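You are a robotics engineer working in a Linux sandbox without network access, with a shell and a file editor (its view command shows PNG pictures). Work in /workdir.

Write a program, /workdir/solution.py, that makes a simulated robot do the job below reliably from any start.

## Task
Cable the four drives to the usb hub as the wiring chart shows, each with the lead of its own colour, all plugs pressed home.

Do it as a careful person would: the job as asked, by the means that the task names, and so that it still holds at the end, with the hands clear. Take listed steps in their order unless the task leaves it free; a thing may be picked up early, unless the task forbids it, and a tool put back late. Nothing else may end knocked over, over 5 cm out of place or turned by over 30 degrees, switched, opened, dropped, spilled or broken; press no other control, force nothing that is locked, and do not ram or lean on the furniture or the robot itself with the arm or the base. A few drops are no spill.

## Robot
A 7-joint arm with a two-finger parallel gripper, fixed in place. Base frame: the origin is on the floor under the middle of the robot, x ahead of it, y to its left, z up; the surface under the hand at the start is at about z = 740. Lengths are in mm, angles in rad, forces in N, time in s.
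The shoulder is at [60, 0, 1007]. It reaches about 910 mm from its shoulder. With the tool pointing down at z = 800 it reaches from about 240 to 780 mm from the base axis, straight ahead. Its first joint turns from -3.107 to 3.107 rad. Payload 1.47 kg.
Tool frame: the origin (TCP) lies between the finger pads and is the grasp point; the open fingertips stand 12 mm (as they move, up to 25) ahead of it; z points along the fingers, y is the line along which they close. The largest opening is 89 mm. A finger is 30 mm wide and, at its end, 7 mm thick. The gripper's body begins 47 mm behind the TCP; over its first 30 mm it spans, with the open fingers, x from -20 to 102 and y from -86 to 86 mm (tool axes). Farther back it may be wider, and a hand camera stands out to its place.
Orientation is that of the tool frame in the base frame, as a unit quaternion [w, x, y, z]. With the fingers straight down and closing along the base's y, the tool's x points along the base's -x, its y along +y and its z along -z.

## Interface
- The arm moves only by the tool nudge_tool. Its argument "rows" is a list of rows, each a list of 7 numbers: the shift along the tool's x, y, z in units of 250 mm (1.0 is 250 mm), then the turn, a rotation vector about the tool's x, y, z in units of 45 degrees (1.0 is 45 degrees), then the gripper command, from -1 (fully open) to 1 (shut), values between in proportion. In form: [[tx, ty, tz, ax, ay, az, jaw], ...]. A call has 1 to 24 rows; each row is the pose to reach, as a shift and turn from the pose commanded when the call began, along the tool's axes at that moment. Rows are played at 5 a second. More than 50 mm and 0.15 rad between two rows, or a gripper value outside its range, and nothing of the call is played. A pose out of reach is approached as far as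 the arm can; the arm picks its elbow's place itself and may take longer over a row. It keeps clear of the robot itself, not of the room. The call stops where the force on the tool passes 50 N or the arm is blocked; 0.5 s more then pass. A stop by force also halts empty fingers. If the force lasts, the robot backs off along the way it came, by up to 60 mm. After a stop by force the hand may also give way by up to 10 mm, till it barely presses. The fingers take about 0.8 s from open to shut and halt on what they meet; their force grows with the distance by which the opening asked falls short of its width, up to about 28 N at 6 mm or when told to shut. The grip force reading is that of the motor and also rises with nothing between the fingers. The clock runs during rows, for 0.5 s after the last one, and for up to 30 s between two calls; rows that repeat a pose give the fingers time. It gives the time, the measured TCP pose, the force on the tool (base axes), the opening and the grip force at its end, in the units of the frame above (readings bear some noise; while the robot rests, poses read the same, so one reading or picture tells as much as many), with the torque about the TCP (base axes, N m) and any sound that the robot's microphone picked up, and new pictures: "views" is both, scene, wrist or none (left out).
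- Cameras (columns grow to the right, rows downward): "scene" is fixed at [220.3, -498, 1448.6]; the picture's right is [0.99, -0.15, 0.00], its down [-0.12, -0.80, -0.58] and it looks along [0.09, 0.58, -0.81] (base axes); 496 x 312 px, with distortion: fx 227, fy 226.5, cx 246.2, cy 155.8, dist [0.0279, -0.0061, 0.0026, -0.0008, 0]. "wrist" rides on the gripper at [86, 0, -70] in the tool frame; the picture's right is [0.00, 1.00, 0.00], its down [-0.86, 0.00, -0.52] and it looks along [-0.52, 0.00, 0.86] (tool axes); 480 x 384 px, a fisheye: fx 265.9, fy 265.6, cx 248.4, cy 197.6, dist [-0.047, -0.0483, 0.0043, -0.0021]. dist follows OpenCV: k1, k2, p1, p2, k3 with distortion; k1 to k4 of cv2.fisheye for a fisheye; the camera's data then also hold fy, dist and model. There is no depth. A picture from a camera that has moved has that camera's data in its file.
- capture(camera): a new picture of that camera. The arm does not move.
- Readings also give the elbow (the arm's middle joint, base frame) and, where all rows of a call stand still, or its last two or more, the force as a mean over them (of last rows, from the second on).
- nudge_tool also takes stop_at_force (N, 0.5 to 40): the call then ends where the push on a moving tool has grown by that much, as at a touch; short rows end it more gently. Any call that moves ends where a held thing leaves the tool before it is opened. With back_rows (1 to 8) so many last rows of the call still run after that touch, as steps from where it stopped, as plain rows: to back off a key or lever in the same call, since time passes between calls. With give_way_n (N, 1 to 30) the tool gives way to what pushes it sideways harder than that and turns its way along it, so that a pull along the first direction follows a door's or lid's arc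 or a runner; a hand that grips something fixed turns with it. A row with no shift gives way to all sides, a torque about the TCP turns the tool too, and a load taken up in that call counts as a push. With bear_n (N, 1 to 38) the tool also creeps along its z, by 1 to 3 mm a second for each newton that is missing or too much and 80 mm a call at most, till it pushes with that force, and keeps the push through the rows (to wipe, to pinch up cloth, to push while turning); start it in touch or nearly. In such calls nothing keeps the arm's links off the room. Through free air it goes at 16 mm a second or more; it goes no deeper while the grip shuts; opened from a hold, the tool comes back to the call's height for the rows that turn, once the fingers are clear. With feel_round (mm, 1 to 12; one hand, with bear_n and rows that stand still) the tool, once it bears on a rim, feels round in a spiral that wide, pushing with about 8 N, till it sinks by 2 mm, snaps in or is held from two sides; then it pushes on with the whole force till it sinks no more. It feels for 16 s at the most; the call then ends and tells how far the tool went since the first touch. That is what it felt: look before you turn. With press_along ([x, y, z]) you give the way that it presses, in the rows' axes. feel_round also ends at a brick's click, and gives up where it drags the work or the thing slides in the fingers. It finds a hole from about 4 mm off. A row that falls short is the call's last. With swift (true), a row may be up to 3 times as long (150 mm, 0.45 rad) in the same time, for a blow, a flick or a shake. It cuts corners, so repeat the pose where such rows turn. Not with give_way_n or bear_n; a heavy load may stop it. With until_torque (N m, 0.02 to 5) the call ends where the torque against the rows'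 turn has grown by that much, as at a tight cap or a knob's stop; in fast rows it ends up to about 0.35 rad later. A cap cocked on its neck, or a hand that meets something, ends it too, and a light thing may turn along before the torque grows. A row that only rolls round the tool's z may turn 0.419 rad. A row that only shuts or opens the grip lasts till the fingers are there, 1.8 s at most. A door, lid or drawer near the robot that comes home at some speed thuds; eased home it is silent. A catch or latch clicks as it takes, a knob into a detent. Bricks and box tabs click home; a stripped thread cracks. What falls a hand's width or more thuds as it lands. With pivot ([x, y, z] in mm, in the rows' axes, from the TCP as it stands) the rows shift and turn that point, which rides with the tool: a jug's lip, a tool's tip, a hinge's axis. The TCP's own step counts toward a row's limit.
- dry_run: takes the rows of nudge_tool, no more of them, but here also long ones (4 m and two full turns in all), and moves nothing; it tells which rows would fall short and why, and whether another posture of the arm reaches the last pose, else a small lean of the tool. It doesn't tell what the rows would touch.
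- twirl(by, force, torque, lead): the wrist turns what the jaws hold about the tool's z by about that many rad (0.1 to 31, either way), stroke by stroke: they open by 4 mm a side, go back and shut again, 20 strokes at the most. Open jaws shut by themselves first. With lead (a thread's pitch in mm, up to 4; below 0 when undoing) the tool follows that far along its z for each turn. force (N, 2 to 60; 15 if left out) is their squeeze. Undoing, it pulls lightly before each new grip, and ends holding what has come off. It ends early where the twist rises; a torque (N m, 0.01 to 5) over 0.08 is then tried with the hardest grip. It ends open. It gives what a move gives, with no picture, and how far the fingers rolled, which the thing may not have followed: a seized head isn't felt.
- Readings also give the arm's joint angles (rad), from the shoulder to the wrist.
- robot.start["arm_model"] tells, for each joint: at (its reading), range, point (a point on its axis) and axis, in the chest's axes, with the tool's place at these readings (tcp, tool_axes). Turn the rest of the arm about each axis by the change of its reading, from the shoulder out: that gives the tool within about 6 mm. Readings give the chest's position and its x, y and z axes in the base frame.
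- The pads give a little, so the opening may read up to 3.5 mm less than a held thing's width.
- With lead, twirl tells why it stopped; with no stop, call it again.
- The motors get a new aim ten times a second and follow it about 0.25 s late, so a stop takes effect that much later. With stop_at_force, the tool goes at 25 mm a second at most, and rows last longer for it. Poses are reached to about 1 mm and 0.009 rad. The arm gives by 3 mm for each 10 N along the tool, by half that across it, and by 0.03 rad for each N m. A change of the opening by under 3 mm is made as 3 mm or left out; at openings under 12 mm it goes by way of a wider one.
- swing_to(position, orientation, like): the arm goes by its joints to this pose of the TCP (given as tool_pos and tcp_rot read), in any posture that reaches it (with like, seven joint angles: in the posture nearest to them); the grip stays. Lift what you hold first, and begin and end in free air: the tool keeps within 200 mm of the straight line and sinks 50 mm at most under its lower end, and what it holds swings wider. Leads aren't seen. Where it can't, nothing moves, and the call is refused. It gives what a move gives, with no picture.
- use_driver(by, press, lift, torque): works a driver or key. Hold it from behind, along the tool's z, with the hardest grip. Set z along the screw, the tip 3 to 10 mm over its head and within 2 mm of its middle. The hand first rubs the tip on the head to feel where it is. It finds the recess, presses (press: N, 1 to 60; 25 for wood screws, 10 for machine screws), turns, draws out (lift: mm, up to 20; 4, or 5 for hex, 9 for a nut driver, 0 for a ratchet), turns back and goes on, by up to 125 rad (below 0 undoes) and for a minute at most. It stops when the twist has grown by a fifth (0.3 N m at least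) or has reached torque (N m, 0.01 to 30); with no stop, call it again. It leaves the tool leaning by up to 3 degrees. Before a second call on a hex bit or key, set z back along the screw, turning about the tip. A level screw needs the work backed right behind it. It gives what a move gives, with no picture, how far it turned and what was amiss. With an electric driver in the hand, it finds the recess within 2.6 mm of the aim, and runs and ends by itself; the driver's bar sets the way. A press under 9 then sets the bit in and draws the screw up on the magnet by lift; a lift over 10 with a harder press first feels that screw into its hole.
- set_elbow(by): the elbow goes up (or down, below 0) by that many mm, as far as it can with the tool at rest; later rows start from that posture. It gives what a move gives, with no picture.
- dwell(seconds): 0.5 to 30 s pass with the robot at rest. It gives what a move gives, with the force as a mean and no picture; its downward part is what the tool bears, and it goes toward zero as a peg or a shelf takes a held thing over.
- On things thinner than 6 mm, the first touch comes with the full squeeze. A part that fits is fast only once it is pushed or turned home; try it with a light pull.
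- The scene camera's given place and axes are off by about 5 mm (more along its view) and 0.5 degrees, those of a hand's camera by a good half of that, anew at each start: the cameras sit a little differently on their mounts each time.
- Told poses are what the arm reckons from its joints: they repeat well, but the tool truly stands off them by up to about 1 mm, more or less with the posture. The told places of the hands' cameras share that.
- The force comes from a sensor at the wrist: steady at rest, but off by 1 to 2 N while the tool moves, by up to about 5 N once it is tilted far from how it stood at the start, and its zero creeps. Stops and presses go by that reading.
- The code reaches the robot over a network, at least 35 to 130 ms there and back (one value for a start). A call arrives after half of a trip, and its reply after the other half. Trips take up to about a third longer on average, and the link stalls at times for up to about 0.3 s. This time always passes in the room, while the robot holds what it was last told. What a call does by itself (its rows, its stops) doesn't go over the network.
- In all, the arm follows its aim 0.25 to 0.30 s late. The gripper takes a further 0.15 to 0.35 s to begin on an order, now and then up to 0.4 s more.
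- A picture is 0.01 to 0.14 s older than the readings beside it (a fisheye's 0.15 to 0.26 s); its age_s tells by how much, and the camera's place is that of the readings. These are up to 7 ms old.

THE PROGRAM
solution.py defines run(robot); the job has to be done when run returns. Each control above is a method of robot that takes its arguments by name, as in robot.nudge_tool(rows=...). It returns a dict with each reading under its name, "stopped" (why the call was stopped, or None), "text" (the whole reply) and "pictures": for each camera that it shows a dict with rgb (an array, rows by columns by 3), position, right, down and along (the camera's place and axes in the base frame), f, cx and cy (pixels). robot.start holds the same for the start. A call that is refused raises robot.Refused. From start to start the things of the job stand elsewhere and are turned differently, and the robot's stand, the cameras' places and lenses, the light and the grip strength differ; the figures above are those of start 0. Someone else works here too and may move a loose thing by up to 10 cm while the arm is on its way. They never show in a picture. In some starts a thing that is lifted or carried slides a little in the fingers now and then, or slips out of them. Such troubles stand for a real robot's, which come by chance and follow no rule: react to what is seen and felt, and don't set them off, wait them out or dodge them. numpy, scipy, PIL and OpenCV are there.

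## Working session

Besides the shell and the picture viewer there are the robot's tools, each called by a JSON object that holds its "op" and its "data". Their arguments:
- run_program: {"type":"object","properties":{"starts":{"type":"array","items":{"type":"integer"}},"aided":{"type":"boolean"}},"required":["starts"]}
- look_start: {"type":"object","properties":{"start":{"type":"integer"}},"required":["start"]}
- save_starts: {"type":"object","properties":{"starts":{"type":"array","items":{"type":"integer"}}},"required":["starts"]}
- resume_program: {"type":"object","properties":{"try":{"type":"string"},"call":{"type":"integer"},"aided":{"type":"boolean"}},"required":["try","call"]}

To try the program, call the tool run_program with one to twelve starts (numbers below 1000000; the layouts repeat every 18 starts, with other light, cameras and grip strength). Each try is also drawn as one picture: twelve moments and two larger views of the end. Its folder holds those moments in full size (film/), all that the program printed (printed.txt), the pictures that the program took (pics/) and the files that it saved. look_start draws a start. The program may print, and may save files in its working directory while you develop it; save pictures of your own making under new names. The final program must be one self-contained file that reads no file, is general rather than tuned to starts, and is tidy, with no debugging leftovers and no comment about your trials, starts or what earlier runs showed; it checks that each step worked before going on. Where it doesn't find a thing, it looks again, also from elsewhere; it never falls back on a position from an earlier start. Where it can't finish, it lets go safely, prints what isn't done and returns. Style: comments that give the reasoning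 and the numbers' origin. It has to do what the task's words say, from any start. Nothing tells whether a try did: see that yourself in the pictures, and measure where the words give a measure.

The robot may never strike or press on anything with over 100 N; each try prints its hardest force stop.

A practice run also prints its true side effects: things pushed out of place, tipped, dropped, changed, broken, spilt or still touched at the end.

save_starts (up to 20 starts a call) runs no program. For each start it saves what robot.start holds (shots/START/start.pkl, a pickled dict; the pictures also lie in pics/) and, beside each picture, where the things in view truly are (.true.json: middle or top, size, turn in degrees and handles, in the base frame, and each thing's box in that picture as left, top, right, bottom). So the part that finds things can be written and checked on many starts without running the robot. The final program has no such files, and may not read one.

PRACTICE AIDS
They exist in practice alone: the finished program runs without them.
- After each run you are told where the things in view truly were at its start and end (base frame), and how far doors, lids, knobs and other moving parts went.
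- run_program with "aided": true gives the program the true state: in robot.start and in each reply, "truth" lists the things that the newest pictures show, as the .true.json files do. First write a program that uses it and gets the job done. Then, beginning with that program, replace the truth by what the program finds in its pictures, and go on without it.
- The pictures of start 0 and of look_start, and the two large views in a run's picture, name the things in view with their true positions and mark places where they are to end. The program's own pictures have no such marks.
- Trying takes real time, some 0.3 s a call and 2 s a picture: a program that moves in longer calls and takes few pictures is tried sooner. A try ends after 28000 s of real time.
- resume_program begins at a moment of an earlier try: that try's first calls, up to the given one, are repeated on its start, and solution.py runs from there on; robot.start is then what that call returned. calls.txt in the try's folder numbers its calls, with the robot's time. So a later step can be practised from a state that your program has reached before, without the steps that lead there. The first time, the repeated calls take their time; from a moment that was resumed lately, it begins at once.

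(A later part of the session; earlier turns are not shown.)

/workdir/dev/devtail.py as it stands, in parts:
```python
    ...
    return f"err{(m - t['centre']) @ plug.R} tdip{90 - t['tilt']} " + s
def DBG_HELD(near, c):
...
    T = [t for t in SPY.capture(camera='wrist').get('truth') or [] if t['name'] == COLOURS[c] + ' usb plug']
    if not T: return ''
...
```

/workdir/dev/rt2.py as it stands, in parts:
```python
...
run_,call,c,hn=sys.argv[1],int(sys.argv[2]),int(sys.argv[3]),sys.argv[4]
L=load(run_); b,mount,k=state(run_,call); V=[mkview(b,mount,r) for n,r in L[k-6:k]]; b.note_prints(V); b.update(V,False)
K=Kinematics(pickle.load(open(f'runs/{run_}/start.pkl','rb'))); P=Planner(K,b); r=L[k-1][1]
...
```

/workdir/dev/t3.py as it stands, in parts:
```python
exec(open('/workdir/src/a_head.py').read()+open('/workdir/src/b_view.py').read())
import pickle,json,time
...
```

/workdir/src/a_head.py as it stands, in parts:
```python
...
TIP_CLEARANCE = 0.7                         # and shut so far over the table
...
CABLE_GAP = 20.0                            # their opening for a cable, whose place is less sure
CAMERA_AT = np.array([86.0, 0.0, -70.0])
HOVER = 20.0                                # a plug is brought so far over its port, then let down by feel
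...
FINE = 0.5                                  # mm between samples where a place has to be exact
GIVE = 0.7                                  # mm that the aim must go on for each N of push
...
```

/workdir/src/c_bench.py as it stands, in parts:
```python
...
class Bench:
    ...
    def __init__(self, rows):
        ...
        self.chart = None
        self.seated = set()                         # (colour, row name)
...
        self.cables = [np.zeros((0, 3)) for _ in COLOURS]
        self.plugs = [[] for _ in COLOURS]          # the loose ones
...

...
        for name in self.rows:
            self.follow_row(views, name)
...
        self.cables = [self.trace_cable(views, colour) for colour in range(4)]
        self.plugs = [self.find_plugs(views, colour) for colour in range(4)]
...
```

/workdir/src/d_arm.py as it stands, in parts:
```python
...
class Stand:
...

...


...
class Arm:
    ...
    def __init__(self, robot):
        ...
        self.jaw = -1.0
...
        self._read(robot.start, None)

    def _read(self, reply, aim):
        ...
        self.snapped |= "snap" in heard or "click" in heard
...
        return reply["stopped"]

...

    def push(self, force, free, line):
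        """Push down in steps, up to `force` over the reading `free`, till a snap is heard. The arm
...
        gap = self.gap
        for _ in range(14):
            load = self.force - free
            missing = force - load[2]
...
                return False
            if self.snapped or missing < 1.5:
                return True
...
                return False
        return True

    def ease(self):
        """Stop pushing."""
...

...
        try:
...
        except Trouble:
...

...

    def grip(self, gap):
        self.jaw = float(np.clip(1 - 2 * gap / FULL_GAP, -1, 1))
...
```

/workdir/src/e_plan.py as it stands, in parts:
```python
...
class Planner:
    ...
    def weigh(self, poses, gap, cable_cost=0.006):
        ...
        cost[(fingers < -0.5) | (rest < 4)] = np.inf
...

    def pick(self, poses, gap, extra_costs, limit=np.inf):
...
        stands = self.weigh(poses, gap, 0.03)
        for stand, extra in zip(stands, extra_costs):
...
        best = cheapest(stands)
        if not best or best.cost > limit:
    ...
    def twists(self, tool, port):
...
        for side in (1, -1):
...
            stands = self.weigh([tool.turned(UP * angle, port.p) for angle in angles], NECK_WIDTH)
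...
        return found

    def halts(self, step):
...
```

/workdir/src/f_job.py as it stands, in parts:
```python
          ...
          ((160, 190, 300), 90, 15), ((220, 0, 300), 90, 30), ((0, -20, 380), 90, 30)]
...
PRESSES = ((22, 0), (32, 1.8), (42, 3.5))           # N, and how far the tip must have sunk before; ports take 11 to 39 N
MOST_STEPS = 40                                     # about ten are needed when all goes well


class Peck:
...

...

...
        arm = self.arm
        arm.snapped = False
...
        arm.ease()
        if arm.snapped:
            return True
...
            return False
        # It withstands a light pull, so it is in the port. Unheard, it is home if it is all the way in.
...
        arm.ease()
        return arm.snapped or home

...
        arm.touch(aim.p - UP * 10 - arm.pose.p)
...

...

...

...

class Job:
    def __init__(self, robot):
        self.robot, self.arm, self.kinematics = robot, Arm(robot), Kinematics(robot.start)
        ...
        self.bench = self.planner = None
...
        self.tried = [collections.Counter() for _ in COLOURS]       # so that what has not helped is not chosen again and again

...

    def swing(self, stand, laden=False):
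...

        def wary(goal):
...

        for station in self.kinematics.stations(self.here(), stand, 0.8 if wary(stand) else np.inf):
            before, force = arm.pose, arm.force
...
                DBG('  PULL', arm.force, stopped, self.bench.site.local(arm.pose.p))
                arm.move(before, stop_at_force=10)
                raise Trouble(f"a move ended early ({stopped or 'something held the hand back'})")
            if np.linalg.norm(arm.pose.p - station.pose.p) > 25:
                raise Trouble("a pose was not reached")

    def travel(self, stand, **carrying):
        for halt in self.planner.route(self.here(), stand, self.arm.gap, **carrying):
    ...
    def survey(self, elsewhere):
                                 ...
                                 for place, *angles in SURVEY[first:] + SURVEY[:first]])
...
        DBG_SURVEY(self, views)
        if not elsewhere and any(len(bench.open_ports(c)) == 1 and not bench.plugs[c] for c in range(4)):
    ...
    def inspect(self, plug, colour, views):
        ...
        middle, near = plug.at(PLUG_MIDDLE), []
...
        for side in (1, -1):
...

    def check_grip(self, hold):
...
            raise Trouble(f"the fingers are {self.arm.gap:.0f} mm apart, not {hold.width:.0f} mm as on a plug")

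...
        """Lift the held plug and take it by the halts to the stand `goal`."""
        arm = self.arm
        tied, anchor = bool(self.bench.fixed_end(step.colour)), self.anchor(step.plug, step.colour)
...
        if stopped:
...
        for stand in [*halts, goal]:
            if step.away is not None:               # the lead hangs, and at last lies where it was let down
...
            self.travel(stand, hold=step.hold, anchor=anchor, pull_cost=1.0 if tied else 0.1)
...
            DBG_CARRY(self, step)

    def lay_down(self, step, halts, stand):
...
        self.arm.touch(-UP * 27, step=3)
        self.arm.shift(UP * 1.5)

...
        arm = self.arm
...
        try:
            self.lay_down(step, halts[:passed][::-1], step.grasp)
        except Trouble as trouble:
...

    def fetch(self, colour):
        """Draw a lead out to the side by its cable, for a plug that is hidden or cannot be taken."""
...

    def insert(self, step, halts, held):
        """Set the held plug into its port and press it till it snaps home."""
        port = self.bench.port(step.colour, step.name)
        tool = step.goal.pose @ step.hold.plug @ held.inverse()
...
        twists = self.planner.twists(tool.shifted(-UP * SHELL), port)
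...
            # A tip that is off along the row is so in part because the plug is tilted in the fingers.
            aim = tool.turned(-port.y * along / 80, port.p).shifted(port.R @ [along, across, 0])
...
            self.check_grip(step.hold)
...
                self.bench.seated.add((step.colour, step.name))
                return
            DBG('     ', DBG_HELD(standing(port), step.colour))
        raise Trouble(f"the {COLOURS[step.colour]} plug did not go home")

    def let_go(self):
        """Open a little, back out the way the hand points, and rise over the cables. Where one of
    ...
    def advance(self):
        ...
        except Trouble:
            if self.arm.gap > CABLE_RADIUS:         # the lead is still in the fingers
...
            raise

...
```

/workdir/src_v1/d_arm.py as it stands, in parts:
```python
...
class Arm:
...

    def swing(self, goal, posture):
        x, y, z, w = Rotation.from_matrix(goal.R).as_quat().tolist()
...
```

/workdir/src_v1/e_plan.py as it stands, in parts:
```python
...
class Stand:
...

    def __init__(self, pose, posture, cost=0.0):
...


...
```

```bash
cd /workdir && python3 - <<'E'
exec(open('dev/ed.py').read())
# --- arm
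sub('d_arm.py','''    """A pose of the hand, with the arm's posture for it and how risky it is."""

    def __init__(self, pose, posture, cost=0.0):
        self.pose, self.posture, self.cost = pose, posture, cost
''','''    """A pose of the hand, with the arm's posture for it, how risky it is and how far from any cable."""

    def __init__(self, pose, posture, cost=0.0, clearance=np.inf):
        self.pose, self.posture, self.cost, self.clearance = pose, posture, cost, clearance
''')
between('d_arm.py','    def push(self','    def ease(self','''    def push(self, force, free, line):
        """Push down in steps, up to `force` over the reading `free`, till a snap is heard. The arm
        gives sideways too, which would tilt the plug, so each step steers the tool back under the
        point `line`. Across the fingers the plug cannot tilt: that way the port may guide it. Gives
        whether the push stayed straight: a plug that buckles thrusts sideways and pries the fingers open."""
        gap = self.gap
        for _ in range(14):
            load = self.force - free
            missing = force - load[2]
            if np.hypot(*load[:2]) > 4 + 0.2 * load[2] or abs(self.gap - gap) > 0.8 or (line - self.pose.p)[2] > SHELL + 4:
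                return False
            if self.snapped or missing < 1.5:
                return True
            steering = 0.6 * (line - self.pose.p) + 0.2 * (load @ self.pose.y) * self.pose.y
            if self.shift([*np.clip(steering[:2], -1, 1), -min(4, GIVE * missing)], step=1.5):
                return False
        return True

''')
# --- bench
sub('c_bench.py','''    def update(self, views, popped):
        """Note where everything is now. `popped` says that a plug was heard to leave a port."""
        for name in self.rows:
            self.follow_row(views, name)
        self.seated = {seat for seat in self.seated if self.shown_empty(views, *seat) < (2 if popped else 3)}
''','''    def update(self, views, pops):
        """Note where everything is now. `pops` plugs have been heard to leave a port since the last time."""
        for name in self.rows:
            self.follow_row(views, name)
        self.strays += pops
        for count, seat in sorted(((self.shown_empty(views, *seat), seat) for seat in self.seated), reverse=True):
            if count >= (2 if self.strays else 5):  # a cable across a plug can look like a mouth
                self.seated.remove(seat)
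                self.strays = max(self.strays - 1, 0)
''','''        self.seated = set()                         # (colour, row name)
''','''        self.seated = set()                         # (colour, row name)
        self.strays = 0                             # of these, so many have been heard to come out
''')
sub('d_arm.py','''        self.snapped = self.popped = False          # a plug was heard to go home, to come out
''','''        self.snapped = False                        # a plug was heard to go home
        self.pops = 0                               # so many were heard to come out
''','''        self.popped |= "pop" in heard
''','''        self.pops += heard.count("pop")
''')
sub('f_job.py','''        bench.update(views, self.arm.popped)
        self.arm.popped = False
''','''        bench.update(views, self.arm.pops)
        self.arm.pops = 0
''')
# --- planner
sub('e_plan.py','''        return [Stand(*entry) for entry in zip(poses, postures, cost)]''','''        return [Stand(*entry) for entry in zip(poses, postures, cost, cable.min(axis=1))]''',
'''        """The best Stand for one of several poses that would all serve."""
        stands = self.weigh(poses, gap, 0.03)
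        for stand, extra in zip(stands, extra_costs):
            stand.cost += extra
''','''        """The best Stand for one of several poses in free air that would all serve. It keeps well
        clear of the cables, which catch in the fingers' knuckles."""
        stands = self.weigh(poses, gap, 0.03)
        for stand, extra in zip(stands, extra_costs):
            stand.cost += extra + 0.25 * max(0, 25 - stand.clearance)
''','''        """The angles, smallest first, by which there is room to turn the hand about a port."""
        angles = [side * 0.12 * count for count in (1, 2, 3) for side in (1, -1)]
        stands = self.weigh([tool.turned(UP * angle, port.p) for angle in angles], NECK_WIDTH)
        return [0] + [angle for angle, stand in zip(angles, stands) if np.isfinite(stand.cost)]
''','''        """The angles by which there is room to turn the hand about a port."""
        found = [0.0]
        for side in (1, -1):
            angles = side * TWIST * np.arange(1, 5)
            stands = self.weigh([tool.turned(UP * angle, port.p) for angle in angles], NECK_WIDTH)
            found += angles[np.isfinite(np.cumsum([stand.cost for stand in stands]))].tolist()
        return found
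''')
sub('a_head.py','''FINE = 0.5 ''','''TWIST = 0.12                                # rad between tries at a port, which jams a plug turned by over half that
FINE = 0.5 ''')
# --- job
sub('f_job.py','''# Where the tip is tried, in mm along and across the row, and with how many twists. A port's mouth
# catches it from 1.5 mm and 6 degrees off.
PECKS = ((0, 0, 4), (2.2, 0, 2), (-2.2, 0, 2), (0, -2, 2), (0, 2, 2), (0, 0, 6))
''','''# Where the tip is tried, in mm along and across the row, and at how many twists. A port's mouth
# catches it from 1.5 mm off.
PECKS = ((0, 0, 7), (2.2, 0, 5), (-2.2, 0, 5), (0, -2, 3), (0, 2, 3), (0, 0, 9))
''','''MOST_STEPS = 22 ''','''MOST_STEPS = 40 ''',
'''        self.tried = [collections''','''        self.brushed = np.zeros(3)                  # where the hand last was close to a raised cable
        self.tried = [collections''',
'''        changes = list(itertools.product((0, -0.4, 0.4), (0, -10, -20), (0, -10, 8), (0, 40, 80)))''',
'''        changes = list(itertools.product((0, -0.4, 0.4, -0.8, 0.8), (0, -10, -20), (0, -10, 8), (0, 40, 80)))''')
between('f_job.py','    def swing(self','    def travel(self','''    def swing(self, stand, laden=False):
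        """Go straight to a stand. `laden` with a lead, or where one may have caught on the hand, go
        slowly and by feel: the hub slides at a pull of about 10 N, and a hanging plug must not be set swinging."""
        arm, planner = self.arm, self.planner

        def wary(goal):
            return laden or np.linalg.norm(arm.pose.p - self.brushed) < 120 or planner.brushes(self.here(), goal, arm.gap)

        for station in self.kinematics.stations(self.here(), stand, 0.8 if wary(stand) else np.inf):
            before, force = arm.pose, arm.force
            if planner.brushes(self.here(), station, arm.gap):
                self.brushed = before.p
            stopped = arm.creep_to(station) if wary(station) else arm.swing_to(station)
            if stopped or np.linalg.norm(arm.force) > max(8, np.linalg.norm(force) + 3):       # more than a tilt explains
                DBG('  PULL', arm.force, stopped, self.bench.site.local(arm.pose.p))
                arm.move(before, stop_at_force=10)
                raise Trouble(f"a move ended early ({stopped or 'something held the hand back'})")
            if np.linalg.norm(arm.pose.p - station.pose.p) > 25:
                raise Trouble("a pose was not reached")

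''')
between('d_arm.py','    def swing(self, goal','    def grip(self','''    def swing_to(self, stand):
        """Go to a stand by the joints, or by rows where the robot finds no such way."""
        x, y, z, w = Rotation.from_matrix(stand.pose.R).as_quat().tolist()
        try:
            return self._call(self.robot.swing_to, stand.pose, position=stand.pose.p.tolist(), orientation=[w, x, y, z],
                              like=stand.posture.tolist())
        except Trouble:
            return self.move(stand.pose)

    def creep_to(self, stand):
        """Go to a stand by feel. Rows let the elbow wander, so it is then brought back to the planned posture."""
        stopped = self.move(stand.pose, stop_at_force=7)
        if not stopped and np.abs(self.joints - stand.posture)[:3].max() > 0.35:
            DBG('  elbow', self.joints, stand.posture)
            return self.swing_to(stand)
        return stopped

''')
between('f_job.py','    def lift(self','    def fetch(self','''    def carry(self, step, halts, goal, least_gap):
        """Lift the held plug and take it by the halts to the stand `goal`."""
        arm = self.arm
        tied, anchor = bool(self.bench.fixed_end(step.colour)), self.anchor(step.plug, step.colour)
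        stopped = arm.shift(unit(2 * UP - arm.pose.z) * 30, step=4, stop_at_force=6)
        if stopped:
            raise Trouble(f"the {COLOURS[step.colour]} lead was not lifted ({stopped})")
        for stand in [*halts, goal]:
            if step.away is not None:               # the lead hangs, and at last lies where it was let down
                at_port = np.linalg.norm(stand.pose.p - step.goal.pose.p) < 50
                anchor = bend_of(self.planner.landed(step.colour, step.name, step.away)) if at_port else None
            self.travel(stand, hold=step.hold, anchor=anchor, pull_cost=1.0 if tied else 0.1)
            if arm.gap < least_gap:
                raise Trouble(f"the {COLOURS[step.colour]} plug slipped: the fingers are {arm.gap:.0f} mm apart")
            DBG_CARRY(self, step)

    def lay_down(self, step, halts, stand):
        self.carry(step, halts, self.planner.beside(stand, stand.pose.shifted(UP * 25)), CABLE_RADIUS)
        self.arm.touch(-UP * 27, step=3)
        self.arm.shift(UP * 1.5)

    def put_back(self, step, halts):
        """Take a lead back the way it came. Failing that, lower it where it is rather than drop it."""
        arm = self.arm
        passed = np.argmin([np.linalg.norm(stand.pose.p - arm.pose.p) for stand in [step.grasp, *halts, step.goal]])
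        try:
            self.lay_down(step, halts[:passed][::-1], step.grasp)
        except Trouble as trouble:
            DBG('TROUBLE put back', trouble)
            print(f"The lead was not put back: {trouble}.")
            if arm.gap > CABLE_RADIUS:
                arm.shift(-UP * max(arm.pose.p[2] - self.bench.ground(arm.pose.p) - 80, 1), stop_at_force=4)

''')
between('f_job.py','    def insert(self','    def let_go(self','''    def insert(self, step, halts, held):
        """Set the held plug into its port and press it till it snaps home."""
        port = self.bench.port(step.colour, step.name)
        tool = step.goal.pose @ step.hold.plug @ held.inverse()
        self.carry(step, halts, self.planner.beside(step.goal, tool.shifted(UP * HOVER)), step.hold.width - GRIP_PLAY)
        twists = self.planner.twists(tool.shifted(-UP * SHELL), port)
        for along, across, count in PECKS:
            # A tip that is off along the row is so in part because the plug is tilted in the fingers.
            aim = tool.turned(-port.y * along / 80, port.p).shifted(port.R @ [along, across, 0])
            DBG('  peck', along, across, count, round(min(twists), 2), round(max(twists), 2))
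            self.arm.move(aim.shifted(UP * 4), step=4, stop_at_force=5)
            self.check_grip(step.hold)
            if Peck(self.arm, port, aim).seat(twists, count):
                self.bench.seated.add((step.colour, step.name))
                return
            DBG('     ', DBG_HELD(standing(port), step.colour))
        raise Trouble(f"the {COLOURS[step.colour]} plug did not go home")

''')
sub('f_job.py','''class Job:
''','''class Peck:
    """One try at a port, on whose mouth the plug's tip should stand with the hand at `aim`."""

    def __init__(self, arm, port, aim):
        self.arm, self.port, self.aim = arm, port, aim
        self.twist = 0.0
        self.free = self.touched = None             # the force reading before the touch, and the hand's pose at it

    def seat(self, twists, count):
        """Gives whether the plug went home; if not, it is lifted again."""
        arm = self.arm
        arm.snapped = False
        self.touch_down()
        self.search(twists, count)
        arm.ease()
        if arm.snapped:
            return True
        if not arm.shift(UP * (self.aim.p[2] + 6 - arm.pose.p[2]), step=1.5, stop_at_force=4) or self.sunk() < 3:
            return False
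        # It withstands a light pull, so it is in the port. Unheard, it is home if it is all the way in.
        home = self.press(PRESSES[-1][0]) and self.sunk() > SHELL - 1
        arm.ease()
        return arm.snapped or home

    def touch_down(self):
        arm, aim = self.arm, self.aim
        arm.reach(Pose([*aim.p[:2], max(aim.p[2] + 4, arm.pose.p[2])], aim.R))
        self.free = arm.force
        arm.touch(aim.p - UP * 10 - arm.pose.p)
        DBG('    touch', (arm.pose.p - aim.p) @ self.port.R, 'free', self.free)
        self.touched = Pose([*arm.pose.p[:2], min(arm.pose.p[2], aim.p[2])], aim.R)    # any higher, it was a cable

    def sunk(self):
        return self.touched.p[2] - self.arm.pose.p[2]

    def twisted(self):
        return self.touched.turned(UP * self.twist, self.port.p)

    def press(self, force):
        straight = self.arm.push(force, self.free, self.twisted().p)
        DBG('    ', force, 'sink', round(self.sunk(), 1), (self.arm.force - self.free) @ self.port.R, self.arm.gap, self.arm.snapped)
        return straight

    def search(self, twists, count):
        """The plug may sit rolled in the fingers, so it is tried at up to `count` twists till the
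        mouth catches it, and then at those round the twist that let it sink deepest."""
        arm, depths = self.arm, {}
        while self.press(12) and not arm.snapped:
            depths[self.twist] = self.sunk()
            deepest = max(depths, key=depths.get)
            caught = depths[deepest] > (1.3 if self.twist else 0.8)     # a tip on the rim does not sink so far
            if caught and self.sunk() > depths[deepest] - 0.5:
                for force, depth in PRESSES:
                    if arm.snapped or self.sunk() < depth or not self.press(force):
                        break
            middle = deepest if caught else 0.0
            left = [twist for twist in twists if twist not in depths
                    and (abs(twist - middle) < 2.5 * TWIST if caught else len(depths) < count)]
            if arm.snapped or not left:
                return
            below = -UP * (self.sunk() + 2)         # twisted under more than a light push, the tip walks off
            arm.move(self.twisted().shifted(below), step=8)
            self.twist = min(left, key=lambda twist: abs(twist - middle) + 0.1 * abs(twist) + 0.01 * abs(twist - self.twist))
            DBG('    twist', round(self.twist, 2))
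            arm.move(self.twisted().shifted(below))


class Job:
''','''    def holds(self, hold):
        return abs(self.arm.gap - hold.width) < 1.2

    def check_grip(self, hold):
        if not self.holds(hold):
''','''    def check_grip(self, hold):
        if abs(self.arm.gap - hold.width) > GRIP_PLAY:
''','''            if self.arm.gap > CABLE_RADIUS:         # the lead is still in the fingers: put it back the way it came
                passed = np.argmin([np.linalg.norm(stand.pose.p - self.arm.pose.p) for stand in [step.grasp, *halts, step.goal]])
                self.lay_down(step, halts[:passed][::-1], step.grasp)
''','''            if self.arm.gap > CABLE_RADIUS:         # the lead is still in the fingers
                self.put_back(step, halts)
''')
sub('a_head.py','''CABLE_GAP = 20.0 ''','''GRIP_PLAY = 1.2                             # shut on a plug, their opening reads within this of its width
CABLE_GAP = 20.0 ''')
E
sed -i 's/b.update(V,False)/b.update(V,0)/' dev/fake.py; sed -i 's/b.update(views, False)/b.update(views, 0)/' dev/resume.py
python3 - <<'E'
s=open('/workdir/dev/devtail.py').read()
s=s.replace("    if step.away is None or 'truth' not in SPY.start: return\n","    return\n")
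s=s.replace("def DBG_HELD(near, c):\n","def DBG_HELD(near, c):\n    if 'truth' not in SPY.start: return ''\n")
open('/workdir/dev/devtail.py','w').write(s)
E
grep -n "arm.swing(\|self.lift\|\.holds(" src/*.py; dev/build.sh; python3 -m pyflakes solution.py 2>/dev/null | head; export OMP_NUM_THREADS=1; python3 dev/fake.py 028_start0:66 | tail -8
```

```text
1942 solution.py
  option blue False [222. -75.   4.] (5.6, N58/4a0, 'hub')
=> 028_start0:66 yellow bank N58/4a0 3.0 [-1.  -0.2  0. ] 5.6
    [-183.  189.   27.] [ 0.4  0.8 -0.5  1.9 -1.5  0.6  2.5] 0.8
    [-200.   -9.  484.] [ 0.2 -0.2  0.1  1.6 -0.5  1.4  1.1] 0.1
    [-175.   64.  418.] [-0.   0.3 -0.   1.1 -0.1  1.8  2.1] 0.7
    [-181.   62.  332.] [ 0.1  0.3 -0.   1.4 -0.2  1.7  2.2] 0.0
    [-72.  88. 239.] [-0.3  0.   0.   2.  -0.   1.1  1.9] 0.0
    [ 22. 104. 144.] [-0.7  0.   0.   2.3  0.8  0.8  1.2] 0.0
```

{"op": "run_program", "data": {"starts": [1,10,14,12,8,15], "aided": true}}

```text
start 1: the program ran to its end; ended at 1642 s after 957 calls; force stops 1, the hardest at 50 N; side effects: none; picture: runs/029_start1/film.png
truly, at the start (base frame, mm): red usb lead middle [414.0, 427.0, 743.0]; red usb plug middle [297.0, 325.0, 744.0], turned -44.0 degrees; red usb plug middle [513.0, 546.0, 744.0], turned -44.0 degrees; yellow usb lead middle [169.0, 659.0, 743.0]; yellow usb plug middle [62.0, 546.0, 744.0], turned -48.0 degrees; yellow usb plug middle [293.0, 752.0, 744.0], turned -48.0 degrees; green usb lead middle [234.0, 591.0, 743.0]; green usb plug middle [162.0, 458.0, 744.0], turned -33.0 degrees; green usb plug middle [331.0, 717.0, 744.0], turned -33.0 degrees; blue usb lead middle [487.0, 380.0, 743.0]; blue usb plug middle [362.0, 288.0, 744.0], turned -49.0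 degrees; blue usb plug middle [596.0, 491.0, 744.0], turned -49.0 degrees; door lever middle [-307.0, 644.0, 1021.0], turned to -0.0 degrees (shut 0.0, open 40.0); usb hub middle [268.0, 484.0, 764.0], turned -47.0 degrees
truly, at the end (base frame, mm): red usb lead middle [287.0, 522.0, 898.0]; red usb plug middle [279.0, 467.0, 801.0], turned -136.0 degrees; red usb plug middle [303.0, 597.0, 843.0], turned -135.0 degrees; yellow usb lead middle [276.0, 584.0, 834.0]; yellow usb plug middle [221.0, 528.0, 801.0], turned -135.0 degrees; yellow usb plug middle [333.0, 567.0, 843.0], turned -137.0 degrees; green usb lead middle [290.0, 497.0, 868.0]; green usb plug middle [308.0, 436.0, 801.0], turned 42.0 degrees; green usb plug middle [362.0, 537.0, 843.0], turned -133.0 degrees; blue usb lead middle [336.0, 507.0, 858.0]; blue usb plug middle [392.0, 508.0, 843.0], turned 45.0 degrees; drive bank middle [370.0, 575.0, 785.0], turned -45.0 degrees; usb hub middle [268.0, 485.0, 764.0], turned -47.0 degrees; wiring chart middle [475.0, 806.0, 873.0], turned -47.0 degrees
truly, parts that move: door lever turns from 0 (shut) to 40 (open) degrees: -0 at the start, -0 to -0 on the way, -0 at the end; brown card box left front ear turns from 90 (shut) to 0 (open) degrees: -0 at the start, -0 to -0 on the way, -0 at the end; brown card box left back ear turns from 90 (shut) to 0 (open) degrees: 0 at the start, 0 to 0 on the way, 0 at the end; brown card box left side turns from 90 (shut) to 0 (open) degrees: 0 at the start, 0 to 0 on the way, 0 at the end; brown card box left lid wing turns from 90 (shut) to 0 (open) degrees: 0 at the start, 0 to 0 on the way, 0 at the end; brown card box inner wall turns from 90 (shut) to 0 (open) degrees: 0 at the start, 0 to 0 on the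 way, 0 at the end; brown card box wall top turns from 90 (shut) to 0 (open) degrees: -0 at the start, -0 to -0 on the way, -0 at the end
The lead was not put back: no free way was found for the arm.
Trying again: a pose was not reached.
Trying again: the red lead was not lifted (stopped in row 6: the held thing left the tool; the commanded pose is now the measured one).
Trying again: the red lead was not lifted (stopped in row 8: the held thing left the tool; the commanded pose is now the measured one).
All eight plugs are home.
real 1992 cpu 174

start 10: the program ran to its end; ended at 5415 s after 2982 calls; force stops 1, the hardest at 50 N; side effects: none; picture: runs/029_start10/film.png
truly, at the start (base frame, mm): red usb lead middle [355.0, 356.0, 743.0]; red usb plug middle [238.0, 253.0, 744.0], turned -44.0 degrees; red usb plug middle [452.0, 477.0, 744.0], turned -44.0 degrees; yellow usb lead middle [118.0, 633.0, 743.0]; yellow usb plug middle [34.0, 502.0, 744.0], turned -37.0 degrees; yellow usb plug middle [222.0, 749.0, 744.0], turned -37.0 degrees; green usb lead middle [196.0, 565.0, 743.0]; green usb plug middle [75.0, 467.0, 744.0], turned -56.0 degrees; green usb plug middle [331.0, 643.0, 744.0], turned -56.0 degrees; blue usb lead middle [422.0, 311.0, 743.0]; blue usb plug middle [321.0, 194.0, 744.0], turned -36.0 degrees; blue usb plug middle [504.0, 443.0, 744.0], turned -36.0 degrees; door lever middle [-377.0, 573.0, 1021.0], turned to -0.0 degrees (shut 0.0, open 40.0); usb hub middle [186.0, 393.0, 764.0], turned -55.0 degrees
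truly, at the end (base frame, mm): red usb lead middle [248.0, 348.0, 799.0]; red usb plug middle [271.0, 332.0, 753.0], turned 20.0 degrees; red usb plug middle [157.0, 365.0, 802.0], turned 11.0 degrees; yellow usb lead middle [210.0, 506.0, 812.0]; yellow usb plug middle [169.0, 491.0, 752.0], turned -120.0 degrees; yellow usb plug middle [259.0, 473.0, 844.0], turned -136.0 degrees; green usb lead middle [118.0, 416.0, 805.0]; green usb plug middle [31.0, 504.0, 745.0], turned -128.0 degrees; green usb plug middle [163.0, 324.0, 801.0], turned -168.0 degrees; blue usb lead middle [240.0, 415.0, 859.0]; blue usb plug middle [318.0, 411.0, 843.0], turned 45.0 degrees; blue usb plug middle [145.0, 406.0, 802.0], turned 11.0 degrees; usb hub middle [155.0, 386.0, 764.0], turned -79.0 degrees; drive bank middle [298.0, 479.0, 785.0], turned -47.0 degrees; wiring chart middle [434.0, 738.0, 873.0], turned -45.0 degrees
truly, parts that move: door lever turns from 0 (shut) to 40 (open) degrees: -0 at the start, -0 to -0 on the way, -0 at the end; brown card box left front ear turns from 90 (shut) to 0 (open) degrees: -0 at the start, -0 to -0 on the way, -0 at the end; brown card box left side turns from 90 (shut) to 0 (open) degrees: 0 at the start, 0 to 0 on the way, 0 at the end; brown card box left back ear turns from 90 (shut) to 0 (open) degrees: 0 at the start, 0 to 0 on the way, 0 at the end; brown card box left lid wing turns from 90 (shut) to 0 (open) degrees: 0 at the start, 0 to 0 on the way, 0 at the end; brown card box wall top turns from 90 (shut) to 0 (open) degrees: -0 at the start, -0 to -0 on the way, -0 at the end; brown card box inner wall turns from 90 (shut) to 0 (open) degrees: 0 at the start, 0 to 0 on the way, 0 at the end; brown card box front wall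 turns from 90 (shut) to 0 (open) degrees: -0 at the start, -0 to -0 on the way, -0 at the end
Trying again: the fingers are 3 mm apart, not 6 mm as on a plug.
Trying again: the fingers are 0 mm apart, not 16 mm as on a plug.
Trying again: the red lead cannot be taken.
Trying again: the fingers are 0 mm apart, not 6 mm as on a plug.
The lead was not put back: a move ended early (stopped in row 3: the force on the tool changed by as much as was asked; the commanded pose now lies on the row's line, as far along as the tool got).
Trying again: a move ended early (stopped in row 6: the force on the tool changed by as much as was asked; the commanded pose now lies on the row's line, as far along as the tool got).
A view was left out: a pose is out of reach.
A view was left out: a pose is out of reach.
Trying again: the fingers are 0 mm apart, not 6 mm as on a plug.
A view was left out: a pose is out of reach.
Trying again: the fingers are 8 mm apart, not 6 mm as on a plug.
Trying again: the hand met something.
A view was left out: a pose is out of reach.
Trying again: the yellow cable was missed.
Trying again: the hand met something.
A view was left out: a pose is out of reach.
Trying again: the fingers are 0 mm apart, not 16 mm as on a plug.
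A view was left out: a pose is out of reach.
Trying again: a move ended early (stopped in row 8: the force on the tool changed by as much as was asked; the commanded pose now lies on the row's line, as far along as the tool got).
Trying again: the yellow plug was not where it had been seen.
A view was left out: a pose was not reached.
A view was left out: a pose was not reached.
Trying again: the red cable was missed.
Trying again: the hand met something.
Trying again: the fingers are 0 mm apart, not 16 mm as on a plug.
Trying again: the hand met something.
Trying again: the hand met something.
Trying again: the yellow lead cannot be taken.
Trying again: the fingers are 2 mm apart, not 6 mm as on a plug.
A view was left out: a pose was not reached.
Not done: red lead to the bank, yellow lead to the hub, green lead to the bank.
real 5486 cpu 647

start 14: the program ran to its end; ended at 2222 s after 1351 calls; force stops 0; side effects: none; picture: runs/029_start14/film.png
truly, at the start (base frame, mm): red usb lead middle [481.0, -131.0, 743.0]; red usb plug middle [326.0, -119.0, 744.0], turned -90.0 degrees; red usb plug middle [636.0, -118.0, 744.0], turned -90.0 degrees; yellow usb lead middle [489.0, 184.0, 743.0]; yellow usb plug middle [334.0, 178.0, 744.0], turned -92.0 degrees; yellow usb plug middle [643.0, 165.0, 744.0], turned -92.0 degrees; green usb lead middle [467.0, 121.0, 743.0]; green usb plug middle [311.0, 113.0, 744.0], turned -92.0 degrees; green usb plug middle [621.0, 103.0, 744.0], turned -92.0 degrees; blue usb lead middle [458.0, -213.0, 743.0]; blue usb plug middle [303.0, -226.0, 744.0], turned -81.0 degrees; blue usb plug middle [609.0, -176.0, 744.0], turned -81.0 degrees; usb hub middle [358.0, -5.0, 764.0], turned -91.0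 degrees; drive bank middle [505.0, -1.0, 785.0], turned -85.0 degrees
truly, at the end (base frame, mm): red usb lead middle [404.0, 16.0, 887.0]; red usb plug middle [468.0, 59.0, 843.0], turned -175.0 degrees; red usb plug middle [353.0, -26.0, 801.0], turned 0.0 degrees; yellow usb lead middle [436.0, 75.0, 867.0]; yellow usb plug middle [356.0, 59.0, 801.0], turned -179.0 degrees; yellow usb plug middle [471.0, 17.0, 843.0], turned -175.0 degrees; green usb lead middle [412.0, -71.0, 877.0]; green usb plug middle [475.0, -25.0, 843.0], turned 5.0 degrees; green usb plug middle [353.0, -67.0, 801.0], turned 0.0 degrees; blue usb lead middle [442.0, -10.0, 853.0]; blue usb plug middle [478.0, -67.0, 843.0], turned 6.0 degrees; blue usb plug middle [355.0, 17.0, 801.0], turned -2.0 degrees; drive bank middle [505.0, -1.0, 785.0], turned -85.0 degrees; usb hub middle [358.0, -5.0, 764.0], turned -91.0 degrees; wiring chart middle [795.0, 58.0, 873.0], turned -85.0 degrees
truly, parts that move: brown card box left side turns from 90 (shut) to 0 (open) degrees: 0 at the start, 0 to 0 on the way, 0 at the end; brown card box left front ear turns from 90 (shut) to 0 (open) degrees: -0 at the start, -0 to -0 on the way, -0 at the end; door lever turns from 0 (shut) to 40 (open) degrees: -0 at the start, -0 to -0 on the way, -0 at the end; brown card box left back ear turns from 90 (shut) to 0 (open) degrees: 0 at the start, 0 to 0 on the way, 0 at the end; brown card box left lid wing turns from 90 (shut) to 0 (open) degrees: 0 at the start, 0 to 0 on the way, 0 at the end; brown card box wall top turns from 90 (shut) to 0 (open) degrees: -0 at the start, -0 to -0 on the way, -0 at the end; brown card box inner wall turns from 90 (shut) to 0 (open) degrees: 0 at the start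, 0 to 0 on the way, 0 at the end; brown card box front wall turns from 90 (shut) to 0 (open) degrees: -0 at the start, -0 to -0 on the way, -0 at the end
Trying again: the yellow lead was not lifted (stopped in row 8: the held thing left the tool; the commanded pose is now the measured one).
Trying again: the blue plug slipped: the fingers are 4 mm apart.
Trying again: the red plug did not go home.
Trying again: a move ended early (stopped in row 4: the held thing left the tool; the commanded pose is now the measured one).
Trying again: the green lead was not lifted (stopped in row 6: the held thing left the tool; the commanded pose is now the measured one).
Trying again: the green plug slipped: the fingers are 4 mm apart.
All eight plugs are home.
real 3127 cpu 181

start 12: the program ran to its end; ended at 1296 s after 771 calls; force stops 0; side effects: none; picture: runs/029_start12/film.png
truly, at the start (base frame, mm): red usb lead middle [451.0, 347.0, 743.0]; red usb plug middle [335.0, 244.0, 744.0], turned -44.0 degrees; red usb plug middle [549.0, 468.0, 744.0], turned -44.0 degrees; yellow usb lead middle [228.0, 570.0, 743.0]; yellow usb plug middle [133.0, 447.0, 744.0], turned -42.0 degrees; yellow usb plug middle [341.0, 676.0, 744.0], turned -42.0 degrees; green usb lead middle [255.0, 535.0, 743.0]; green usb plug middle [157.0, 414.0, 744.0], turned -44.0 degrees; green usb plug middle [371.0, 638.0, 744.0], turned -44.0 degrees; blue usb lead middle [520.0, 322.0, 743.0]; blue usb plug middle [417.0, 207.0, 744.0], turned -37.0 degrees; blue usb plug middle [604.0, 454.0, 744.0], turned -37.0 degrees; brown card box left front ear middle [549.0, 87.0, 741.0], turned to -0.0 degrees (shut 90.0, open 0.0); brown card box inner wall middle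 [599.0, -30.0, 741.0], turned to 0.0 degrees (shut 90.0, open 0.0); brown card box wall top middle [616.0, -13.0, 741.0], turned to -0.0 degrees (shut 90.0, open 0.0); brown card box front wall middle [634.0, 5.0, 741.0], turned to -0.0 degrees (shut 90.0, open 0.0)
truly, at the end (base frame, mm): red usb lead middle [335.0, 403.0, 861.0]; red usb plug middle [325.0, 488.0, 843.0], turned -135.0 degrees; red usb plug middle [304.0, 348.0, 801.0], turned 47.0 degrees; yellow usb lead middle [307.0, 472.0, 859.0]; yellow usb plug middle [244.0, 407.0, 801.0], turned -133.0 degrees; yellow usb plug middle [354.0, 458.0, 843.0], turned -135.0 degrees; green usb lead middle [341.0, 381.0, 897.0]; green usb plug middle [385.0, 429.0, 843.0], turned 45.0 degrees; green usb plug middle [334.0, 319.0, 801.0], turned -135.0 degrees; blue usb lead middle [360.0, 398.0, 850.0]; blue usb plug middle [415.0, 400.0, 843.0], turned 45.0 degrees; blue usb plug middle [273.0, 377.0, 801.0], turned 45.0 degrees; drive bank middle [392.0, 467.0, 785.0], turned -45.0 degrees; usb hub middle [291.0, 366.0, 764.0], turned -44.0 degrees; wiring chart middle [603.0, 664.0, 873.0], turned -44.0 degrees; power pack middle [615.0, 262.0, 753.0], turned 49.0 degrees
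truly, parts that move: brown card box left front ear turns from 90 (shut) to 0 (open) degrees: -0 at the start, -0 to -0 on the way, -0 at the end; brown card box inner wall turns from 90 (shut) to 0 (open) degrees: 0 at the start, 0 to 0 on the way, 0 at the end; brown card box wall top turns from 90 (shut) to 0 (open) degrees: -0 at the start, -0 to -0 on the way, -0 at the end; brown card box front wall turns from 90 (shut) to 0 (open) degrees: -0 at the start, -0 to -0 on the way, -0 at the end; brown card box left side turns from 90 (shut) to 0 (open) degrees: 0 at the start, 0 to 0 on the way, 0 at the end; brown card box left back ear turns from 90 (shut) to 0 (open) degrees: 0 at the start, 0 to 0 on the way, 0 at the end; brown card box left lid wing turns from 90 (shut) to 0 (open) degrees: 0 at the start, 0 to 0 on the way, 0 at the end
All eight plugs are home.
real 1664 cpu 112

start 8: the program ran to its end; ended at 1594 s after 1038 calls; force stops 0; side effects: none; picture: runs/029_start8/film.png
truly, at the start (base frame, mm): red usb lead middle [444.0, 393.0, 743.0]; red usb plug middle [320.0, 299.0, 744.0], turned -48.0 degrees; red usb plug middle [551.0, 505.0, 744.0], turned -48.0 degrees; yellow usb lead middle [191.0, 653.0, 743.0]; yellow usb plug middle [68.0, 557.0, 744.0], turned -57.0 degrees; yellow usb plug middle [327.0, 728.0, 744.0], turned -57.0 degrees; green usb lead middle [252.0, 609.0, 743.0]; green usb plug middle [152.0, 489.0, 744.0], turned -45.0 degrees; green usb plug middle [369.0, 710.0, 744.0], turned -45.0 degrees; blue usb lead middle [511.0, 331.0, 743.0]; blue usb plug middle [374.0, 257.0, 744.0], turned -57.0 degrees; blue usb plug middle [634.0, 426.0, 744.0], turned -57.0 degrees; usb hub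 middle [299.0, 441.0, 764.0], turned -45.0 degrees; drive bank middle [405.0, 544.0, 785.0], turned -45.0 degrees; power pack middle [615.0, 332.0, 753.0], turned 49.0 degrees; brown card box left front ear middle [549.0, 157.0, 741.0], turned to -0.0 degrees (shut 90.0, open 0.0)
truly, at the end (base frame, mm): red usb lead middle [334.0, 494.0, 857.0]; red usb plug middle [337.0, 566.0, 843.0], turned -134.0 degrees; red usb plug middle [312.0, 423.0, 801.0], turned 45.0 degrees; yellow usb lead middle [300.0, 550.0, 858.0]; yellow usb plug middle [252.0, 483.0, 802.0], turned -134.0 degrees; yellow usb plug middle [368.0, 537.0, 844.0], turned -135.0 degrees; green usb lead middle [362.0, 471.0, 857.0]; green usb plug middle [397.0, 507.0, 843.0], turned 45.0 degrees; green usb plug middle [341.0, 393.0, 801.0], turned -137.0 degrees; blue usb lead middle [369.0, 469.0, 839.0]; blue usb plug middle [427.0, 476.0, 843.0], turned 46.0 degrees; blue usb plug middle [281.0, 453.0, 801.0], turned 47.0 degrees; usb hub middle [299.0, 441.0, 764.0], turned -45.0 degrees; drive bank middle [405.0, 544.0, 785.0], turned -45.0 degrees
truly, parts that move: brown card box left front ear turns from 90 (shut) to 0 (open) degrees: -0 at the start, -0 to -0 on the way, -0 at the end; brown card box left back ear turns from 90 (shut) to 0 (open) degrees: 0 at the start, 0 to 0 on the way, 0 at the end; brown card box left side turns from 90 (shut) to 0 (open) degrees: 0 at the start, 0 to 0 on the way, 0 at the end; brown card box left lid wing turns from 90 (shut) to 0 (open) degrees: 0 at the start, 0 to 0 on the way, 0 at the end; brown card box inner wall turns from 90 (shut) to 0 (open) degrees: 0 at the start, 0 to 0 on the way, 0 at the end; brown card box wall top turns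 from 90 (shut) to 0 (open) degrees: -0 at the start, -0 to -0 on the way, -0 at the end; brown card box front wall turns from 90 (shut) to 0 (open) degrees: -0 at the start, -0 to -0 on the way, -0 at the end
Trying again: the blue plug did not go home.
A view was left out: a pose was not reached.
A view was left out: a pose was not reached.
A view was left out: a pose was not reached.
Trying again: too few of the places to look from were reached.
All eight plugs are home.
real 2283 cpu 116

start 15: the program ran to its end; ended at 1159 s after 654 calls; force stops 0; side effects: none; picture: runs/029_start15/film.png
truly, at the start (base frame, mm): red usb lead middle [361.0, 362.0, 743.0]; red usb plug middle [242.0, 262.0, 744.0], turned -45.0 degrees; red usb plug middle [462.0, 480.0, 744.0], turned -45.0 degrees; yellow usb lead middle [97.0, 610.0, 743.0]; yellow usb plug middle [17.0, 476.0, 744.0], turned -35.0 degrees; yellow usb plug middle [196.0, 729.0, 744.0], turned -35.0 degrees; green usb lead middle [152.0, 565.0, 743.0]; green usb plug middle [51.0, 446.0, 744.0], turned -45.0 degrees; green usb plug middle [270.0, 666.0, 744.0], turned -45.0 degrees; blue usb lead middle [386.0, 332.0, 743.0]; blue usb plug middle [270.0, 229.0, 744.0], turned -44.0 degrees; blue usb plug middle [484.0, 453.0, 744.0], turned -44.0 degrees; usb hub middle [197.0, 396.0, 764.0], turned -41.0 degrees; drive bank middle [292.0, 490.0, 785.0], turned -47.0 degrees
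truly, at the end (base frame, mm): red usb lead middle [219.0, 454.0, 846.0]; red usb plug middle [226.0, 515.0, 843.0], turned -138.0 degrees; red usb plug middle [210.0, 380.0, 801.0], turned 50.0 degrees; yellow usb lead middle [195.0, 502.0, 865.0]; yellow usb plug middle [147.0, 435.0, 801.0], turned -130.0 degrees; yellow usb plug middle [254.0, 485.0, 843.0], turned -137.0 degrees; green usb lead middle [282.0, 405.0, 895.0]; green usb plug middle [283.0, 453.0, 843.0], turned -138.0 degrees; green usb plug middle [242.0, 352.0, 801.0], turned -132.0 degrees; blue usb lead middle [257.0, 436.0, 850.0]; blue usb plug middle [312.0, 423.0, 843.0], turned 41.0 degrees; blue usb plug middle [178.0, 407.0, 801.0], turned 48.0 degrees; usb hub middle [197.0, 396.0, 764.0], turned -41.0 degrees; door lever middle [-377.0, 573.0, 1021.0], turned to -0.0 degrees (shut 0.0, open 40.0); drive bank middle [292.0, 490.0, 785.0], turned -47.0 degrees
truly, parts that move: brown card box left front ear turns from 90 (shut) to 0 (open) degrees: -0 at the start, -0 to -0 on the way, -0 at the end; door lever turns from 0 (shut) to 40 (open) degrees: -0 at the start, -0 to -0 on the way, -0 at the end; brown card box left back ear turns from 90 (shut) to 0 (open) degrees: 0 at the start, 0 to 0 on the way, 0 at the end; brown card box left side turns from 90 (shut) to 0 (open) degrees: 0 at the start, 0 to 0 on the way, 0 at the end; brown card box left lid wing turns from 90 (shut) to 0 (open) degrees: 0 at the start, 0 to 0 on the way, 0 at the end; brown card box wall top turns from 90 (shut) to 0 (open) degrees: -0 at the start, -0 to -0 on the way, -0 at the end
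A view was left out: a pose is out of reach.
All eight plugs are home.
real 1482 cpu 114
```

```bash
cd /workdir && dev/sum.sh 029 | cut -c1-230; ls runs/029_start10 | head -20
```

```text
== 029_start1
[66] bh N58/4a0  -1 p1 +bh
[144] bb N45/4a0  1 p1 +bb
[204] yb N52/4a0  1 p1 +yb
[284] yh N52/4a0  -1 | [311] put back no free way was found for arm | [312] a pose was not reached
[342] yh N68/8a0  -1 p1 +yh
[405] gS B-20/4a0  0
[453] gh N45/4a0  1 p1 +gh
[547] gF - fetch 0 | [547] FETCH green 5.6 [-168.7 -116.4 25.5] [-152. -0.9 102. ] | [578] searched bank [0.5 -0.5 0. ] 11
[584] gb N22/15a0  1 p1 | [645] searched hub [-0.4 0.8 0. ] 11 +gb
[645] rS B0/4b0  0
[688] rh N52/4a0  -1 p1 | [769] searched hub [0.3 -0.6 0. ] 11 +rh
[780] rb N58/4a0  1 | [805] red lead was not lifted (
[836] rb N58/8a0  1 | [860] red lead was not lifted ( | [883] searched hub [0.1 0.5 0. ] 9
[892] rb N58/8a0  1 p1 +rb
== 029_start10
[62] bh N58/4a0  -1 p1 +bh
[149] bb N45/4a0  1 p1 +bb
[202] yb N52/4a0  1 p1 +yb
[281] yS B-20/4b0  0 | [315] withdrawn: held down [-0.1 0.4 0.5] [-231.8 12.1 72.8] | [318] withdrawn: held down [-0.7 -0.6 0.4] [-231.4 12.2 71.9]
[349] yh N30/18a1  1 | [378] fingers are 3 mm apart, not 6 mm
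[400] yF - fetch 0 | [400] FETCH yellow 1.8 [-162. 37.9 37.5] [-208.7 111.6 144. ]
[441] rS B0/4a0  0
[494] rh N58/4a0  -1 p2 +rh
[624] rS B15/4b0  0
[713] rb B40/4a0  -1 p6 | [853] fingers are 0 mm apart, not 16 mm
[892] rF - fetch 0 | [892] red lead cannot be taken
[923] gS B15/4a0  0
[990] gh N45/4a0  1 p1 +gh
[1090] gF - fetch 0 | [1090] FETCH green 7.0 [-61.7 -18.8 123. ] [172.3 -4.9 102. ]
[1154] gb N45/21a3  1 | [1179] fingers are 0 mm apart, not 6 mm
[1228] yh B30/4b0  -1 | [1255] put back a move ended early ( | [1256] a move ended early ( | [1288] inspect a pose is out of reach
[1302] rF - fetch 0 | [1302] FETCH red 9.0 [-27. 51.3 90.4] [-76.6 -1.6 102. ] | [1345] inspect a pose is out of reach
[1364] gb N58/4a0  -1 | [1390] fingers are 0 mm apart, not 6 mm | [1420] inspect a pose is out of reach
[1434] gb N48/8a0  -1 | [1459] fingers are 8 mm apart, not 6 mm
[1513] gb N60/24a3  1 | [1530] hand met something | [1565] inspect a pose is out of reach
[1577] yF - fetch 0 | [1577] FETCH yellow 7.0 [-114.7 91.8 49.9] [-140.6 112.2 144. ] | [1584] yellow cable was missed | [1607] searched hub [-0.3 -0.3 0. ] 11
[1645] rF - fetch 0 | [1645] FETCH red 5.0 [-52.9 40.7 102.1] [173.2 -1.7 102. ]
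[1725] gS B15/7a3  0 | [1790] searched hub [-0.4 0.7 0. ] 12
[1809] gF - fetch 0 | [1809] FETCH green 5.7 [-156.2 -20. 25.5] [-146.2 -5. 102. ] | [1812] hand met something | [1851] inspect a pose is out of reach
[1863] gS B15/4b0  0 | [1879] fingers are 0 mm apart, not 16 mm | [1898] searched hub [0. 0. 0.] 11 | [1910] inspect a pose is out of reach
[1915] yF - fetch 0 | [1915] FETCH yellow 6.9 [-97. 108.7 92.5] [-99. 112.5 144. ] | [1922] a move ended early (
[1977] gS B30/4b0  0
[2066] yh N45/21a0  -1 | [2080] yellow plug was not  seen | [2085] look (array([-181., -42., 300.]), 90, 30) a pose was not reached | [2086] look (array([-183.4, 203.1, 300. ]), 90, 15) a pose was not reached
[2125] gS B0/4b0  0
[2205] gS B0/4a0  0
[2283] gS B15/4a0  0
[2372] rF - fetch 0 | [2372] FETCH red 5.2 [127.6 46.5 29.4] [195. -1.7 102. ] | [2381] red cable was missed
[2431] rb B30/4a0  -1 | [2444] hand met something
[2491] rS B-20/4a0  0 | [2512] fingers are 0 mm apart, not 16 mm
[2571] rS B-20/4b0  0 | [2581] hand met something
[2643] gF - fetch 0 | [2643] FETCH green 4.1 [-145.1 -17.2 25.5] [-145.6 -4.8 102. ] | [2651] hand met something
[2692] yF - fetch 0 | [2692] yellow lead cannot be taken
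[2732] gS B-20/4a0  0
[2814] rb N52/4a0  -1 | [2833] fingers are 2 mm apart, not 6 mm | [2855] searched hub [-9.3 -29.1 0. ] 15
[2890] gS B-20/4b0  0 | [2919] look (array([-220., 0., 300.]), 90, 30) a pose was not reached | [2933] searched hub [-0.1 0.3 0. ] 9
== 029_start12
[64] bh N58/4a0  -1 p1 +bh
[138] bb N45/4a0  1 p1 +bb
[198] yb N52/4a0  1 p1 +yb
[280] yh N30/18a0  -1 p1 +yh
[339] rS B0/4a0  0
[385] rh N58/4a0  -1 p1 +rh
[463] rb N52/4a0  -1 p3 | [561] withdrawn: held down [2.8 -2. -2. ] [-105.2 113.9 205.6] +rb
[582] gS B15/4a0  0
[626] gh N45/4a0  1 p1 +gh
[710] gb N30/18a0  1 p1 +gb
== 029_start14
[70] yb N45/4a0  1 | [96] yellow lead was not lifted (
[123] bh N45/4a0  -1 | [178] blue plug slipped: fingers are 4 mm apart
[202] bh N48/8a0  -1 p1 +bh
[278] bb N15/12a0  1 p1 +bb
[332] yb N52/4a0  1 p1 +yb
[419] yh N30/18a0  -1 p1 +yh
[476] rS B0/4a0  0
[523] rh N52/4a0  -1 p1 +rh
[611] rb N0/4a0  -1 p6 | [778] red plug did not go home
[809] rb N15/12a0  -1 | [829] a move ended early (
[857] rS B-20/7a3  0
[907] rb N15/12a0  -1 p1 +rb
[982] gS B0/4a0  0
[1029] gh N52/4a0  1 | [1051] green lead was not lifted (
[1079] gh N45/4a0  1 | [1153] green plug slipped: fingers are 4 mm apart
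[1182] gh N68/8a0  -1 p1 +gh
[1282] gb N30/18a3  1 p1 | [1344] searched hub [0. 0.1 0. ] 11 | [1344] searched bank [-0.4 0.2 0. ] 11 +gb
== 029_start15
[64] bh N58/4a0  -1 p1 +bh
[140] bb N45/4a0  1 p1 +bb
[194] yb N52/4a0  1 p1 +yb
[272] yh N38/20a0  -1 p1 +yh
[324] gh N45/4a0  1 p1 +gh
[404] gb N38/20a0  -1 p1 +gb
[463] rS B15/4a0  0
[506] rh N58/4a0  -1 p1 +rh | [580] inspect a pose is out of reach
[580] rb N52/4a0  -1 p1 +rb
== 029_start8
[63] bh N58/4a0  -1 p1 +bh
[143] bb N45/4a0  1 p6 | [334] blue plug did not go home
[362] bb N45/21a0  1 p1 +bb
[441] yb N52/4a0  1 p5 +yb
[625] yh N22/15a3  -1 p1 +yh
[695] gh N45/4a0  1 p1 +gh
[771] gb N38/20a0  1 p1 +gb
[842] rS B0/4a0  0
[886] rh N58/4a0  -1 p1 +rh
[961] rb N58/8a0  -1 p1 | [1007] look (array([-160., 190., 300.]), 90, 15) a pose was not reached | [1008] look (array([0., 150., 380.]), 90, 15) a pose was not reached | [1009] look (array([160., 190., 300.]), 90, 15) a pose was 
calls.txt
dbg.txt
film
film.png
log_00.pkl
log_01.pkl
log_02.pkl
log_03.pkl
log_04.pkl
log_05.pkl
log_06.pkl
log_07.pkl
log_08.pkl
log_09.pkl
log_10.pkl
log_11.pkl
pics
printed.txt
solution.py
start.pkl
```

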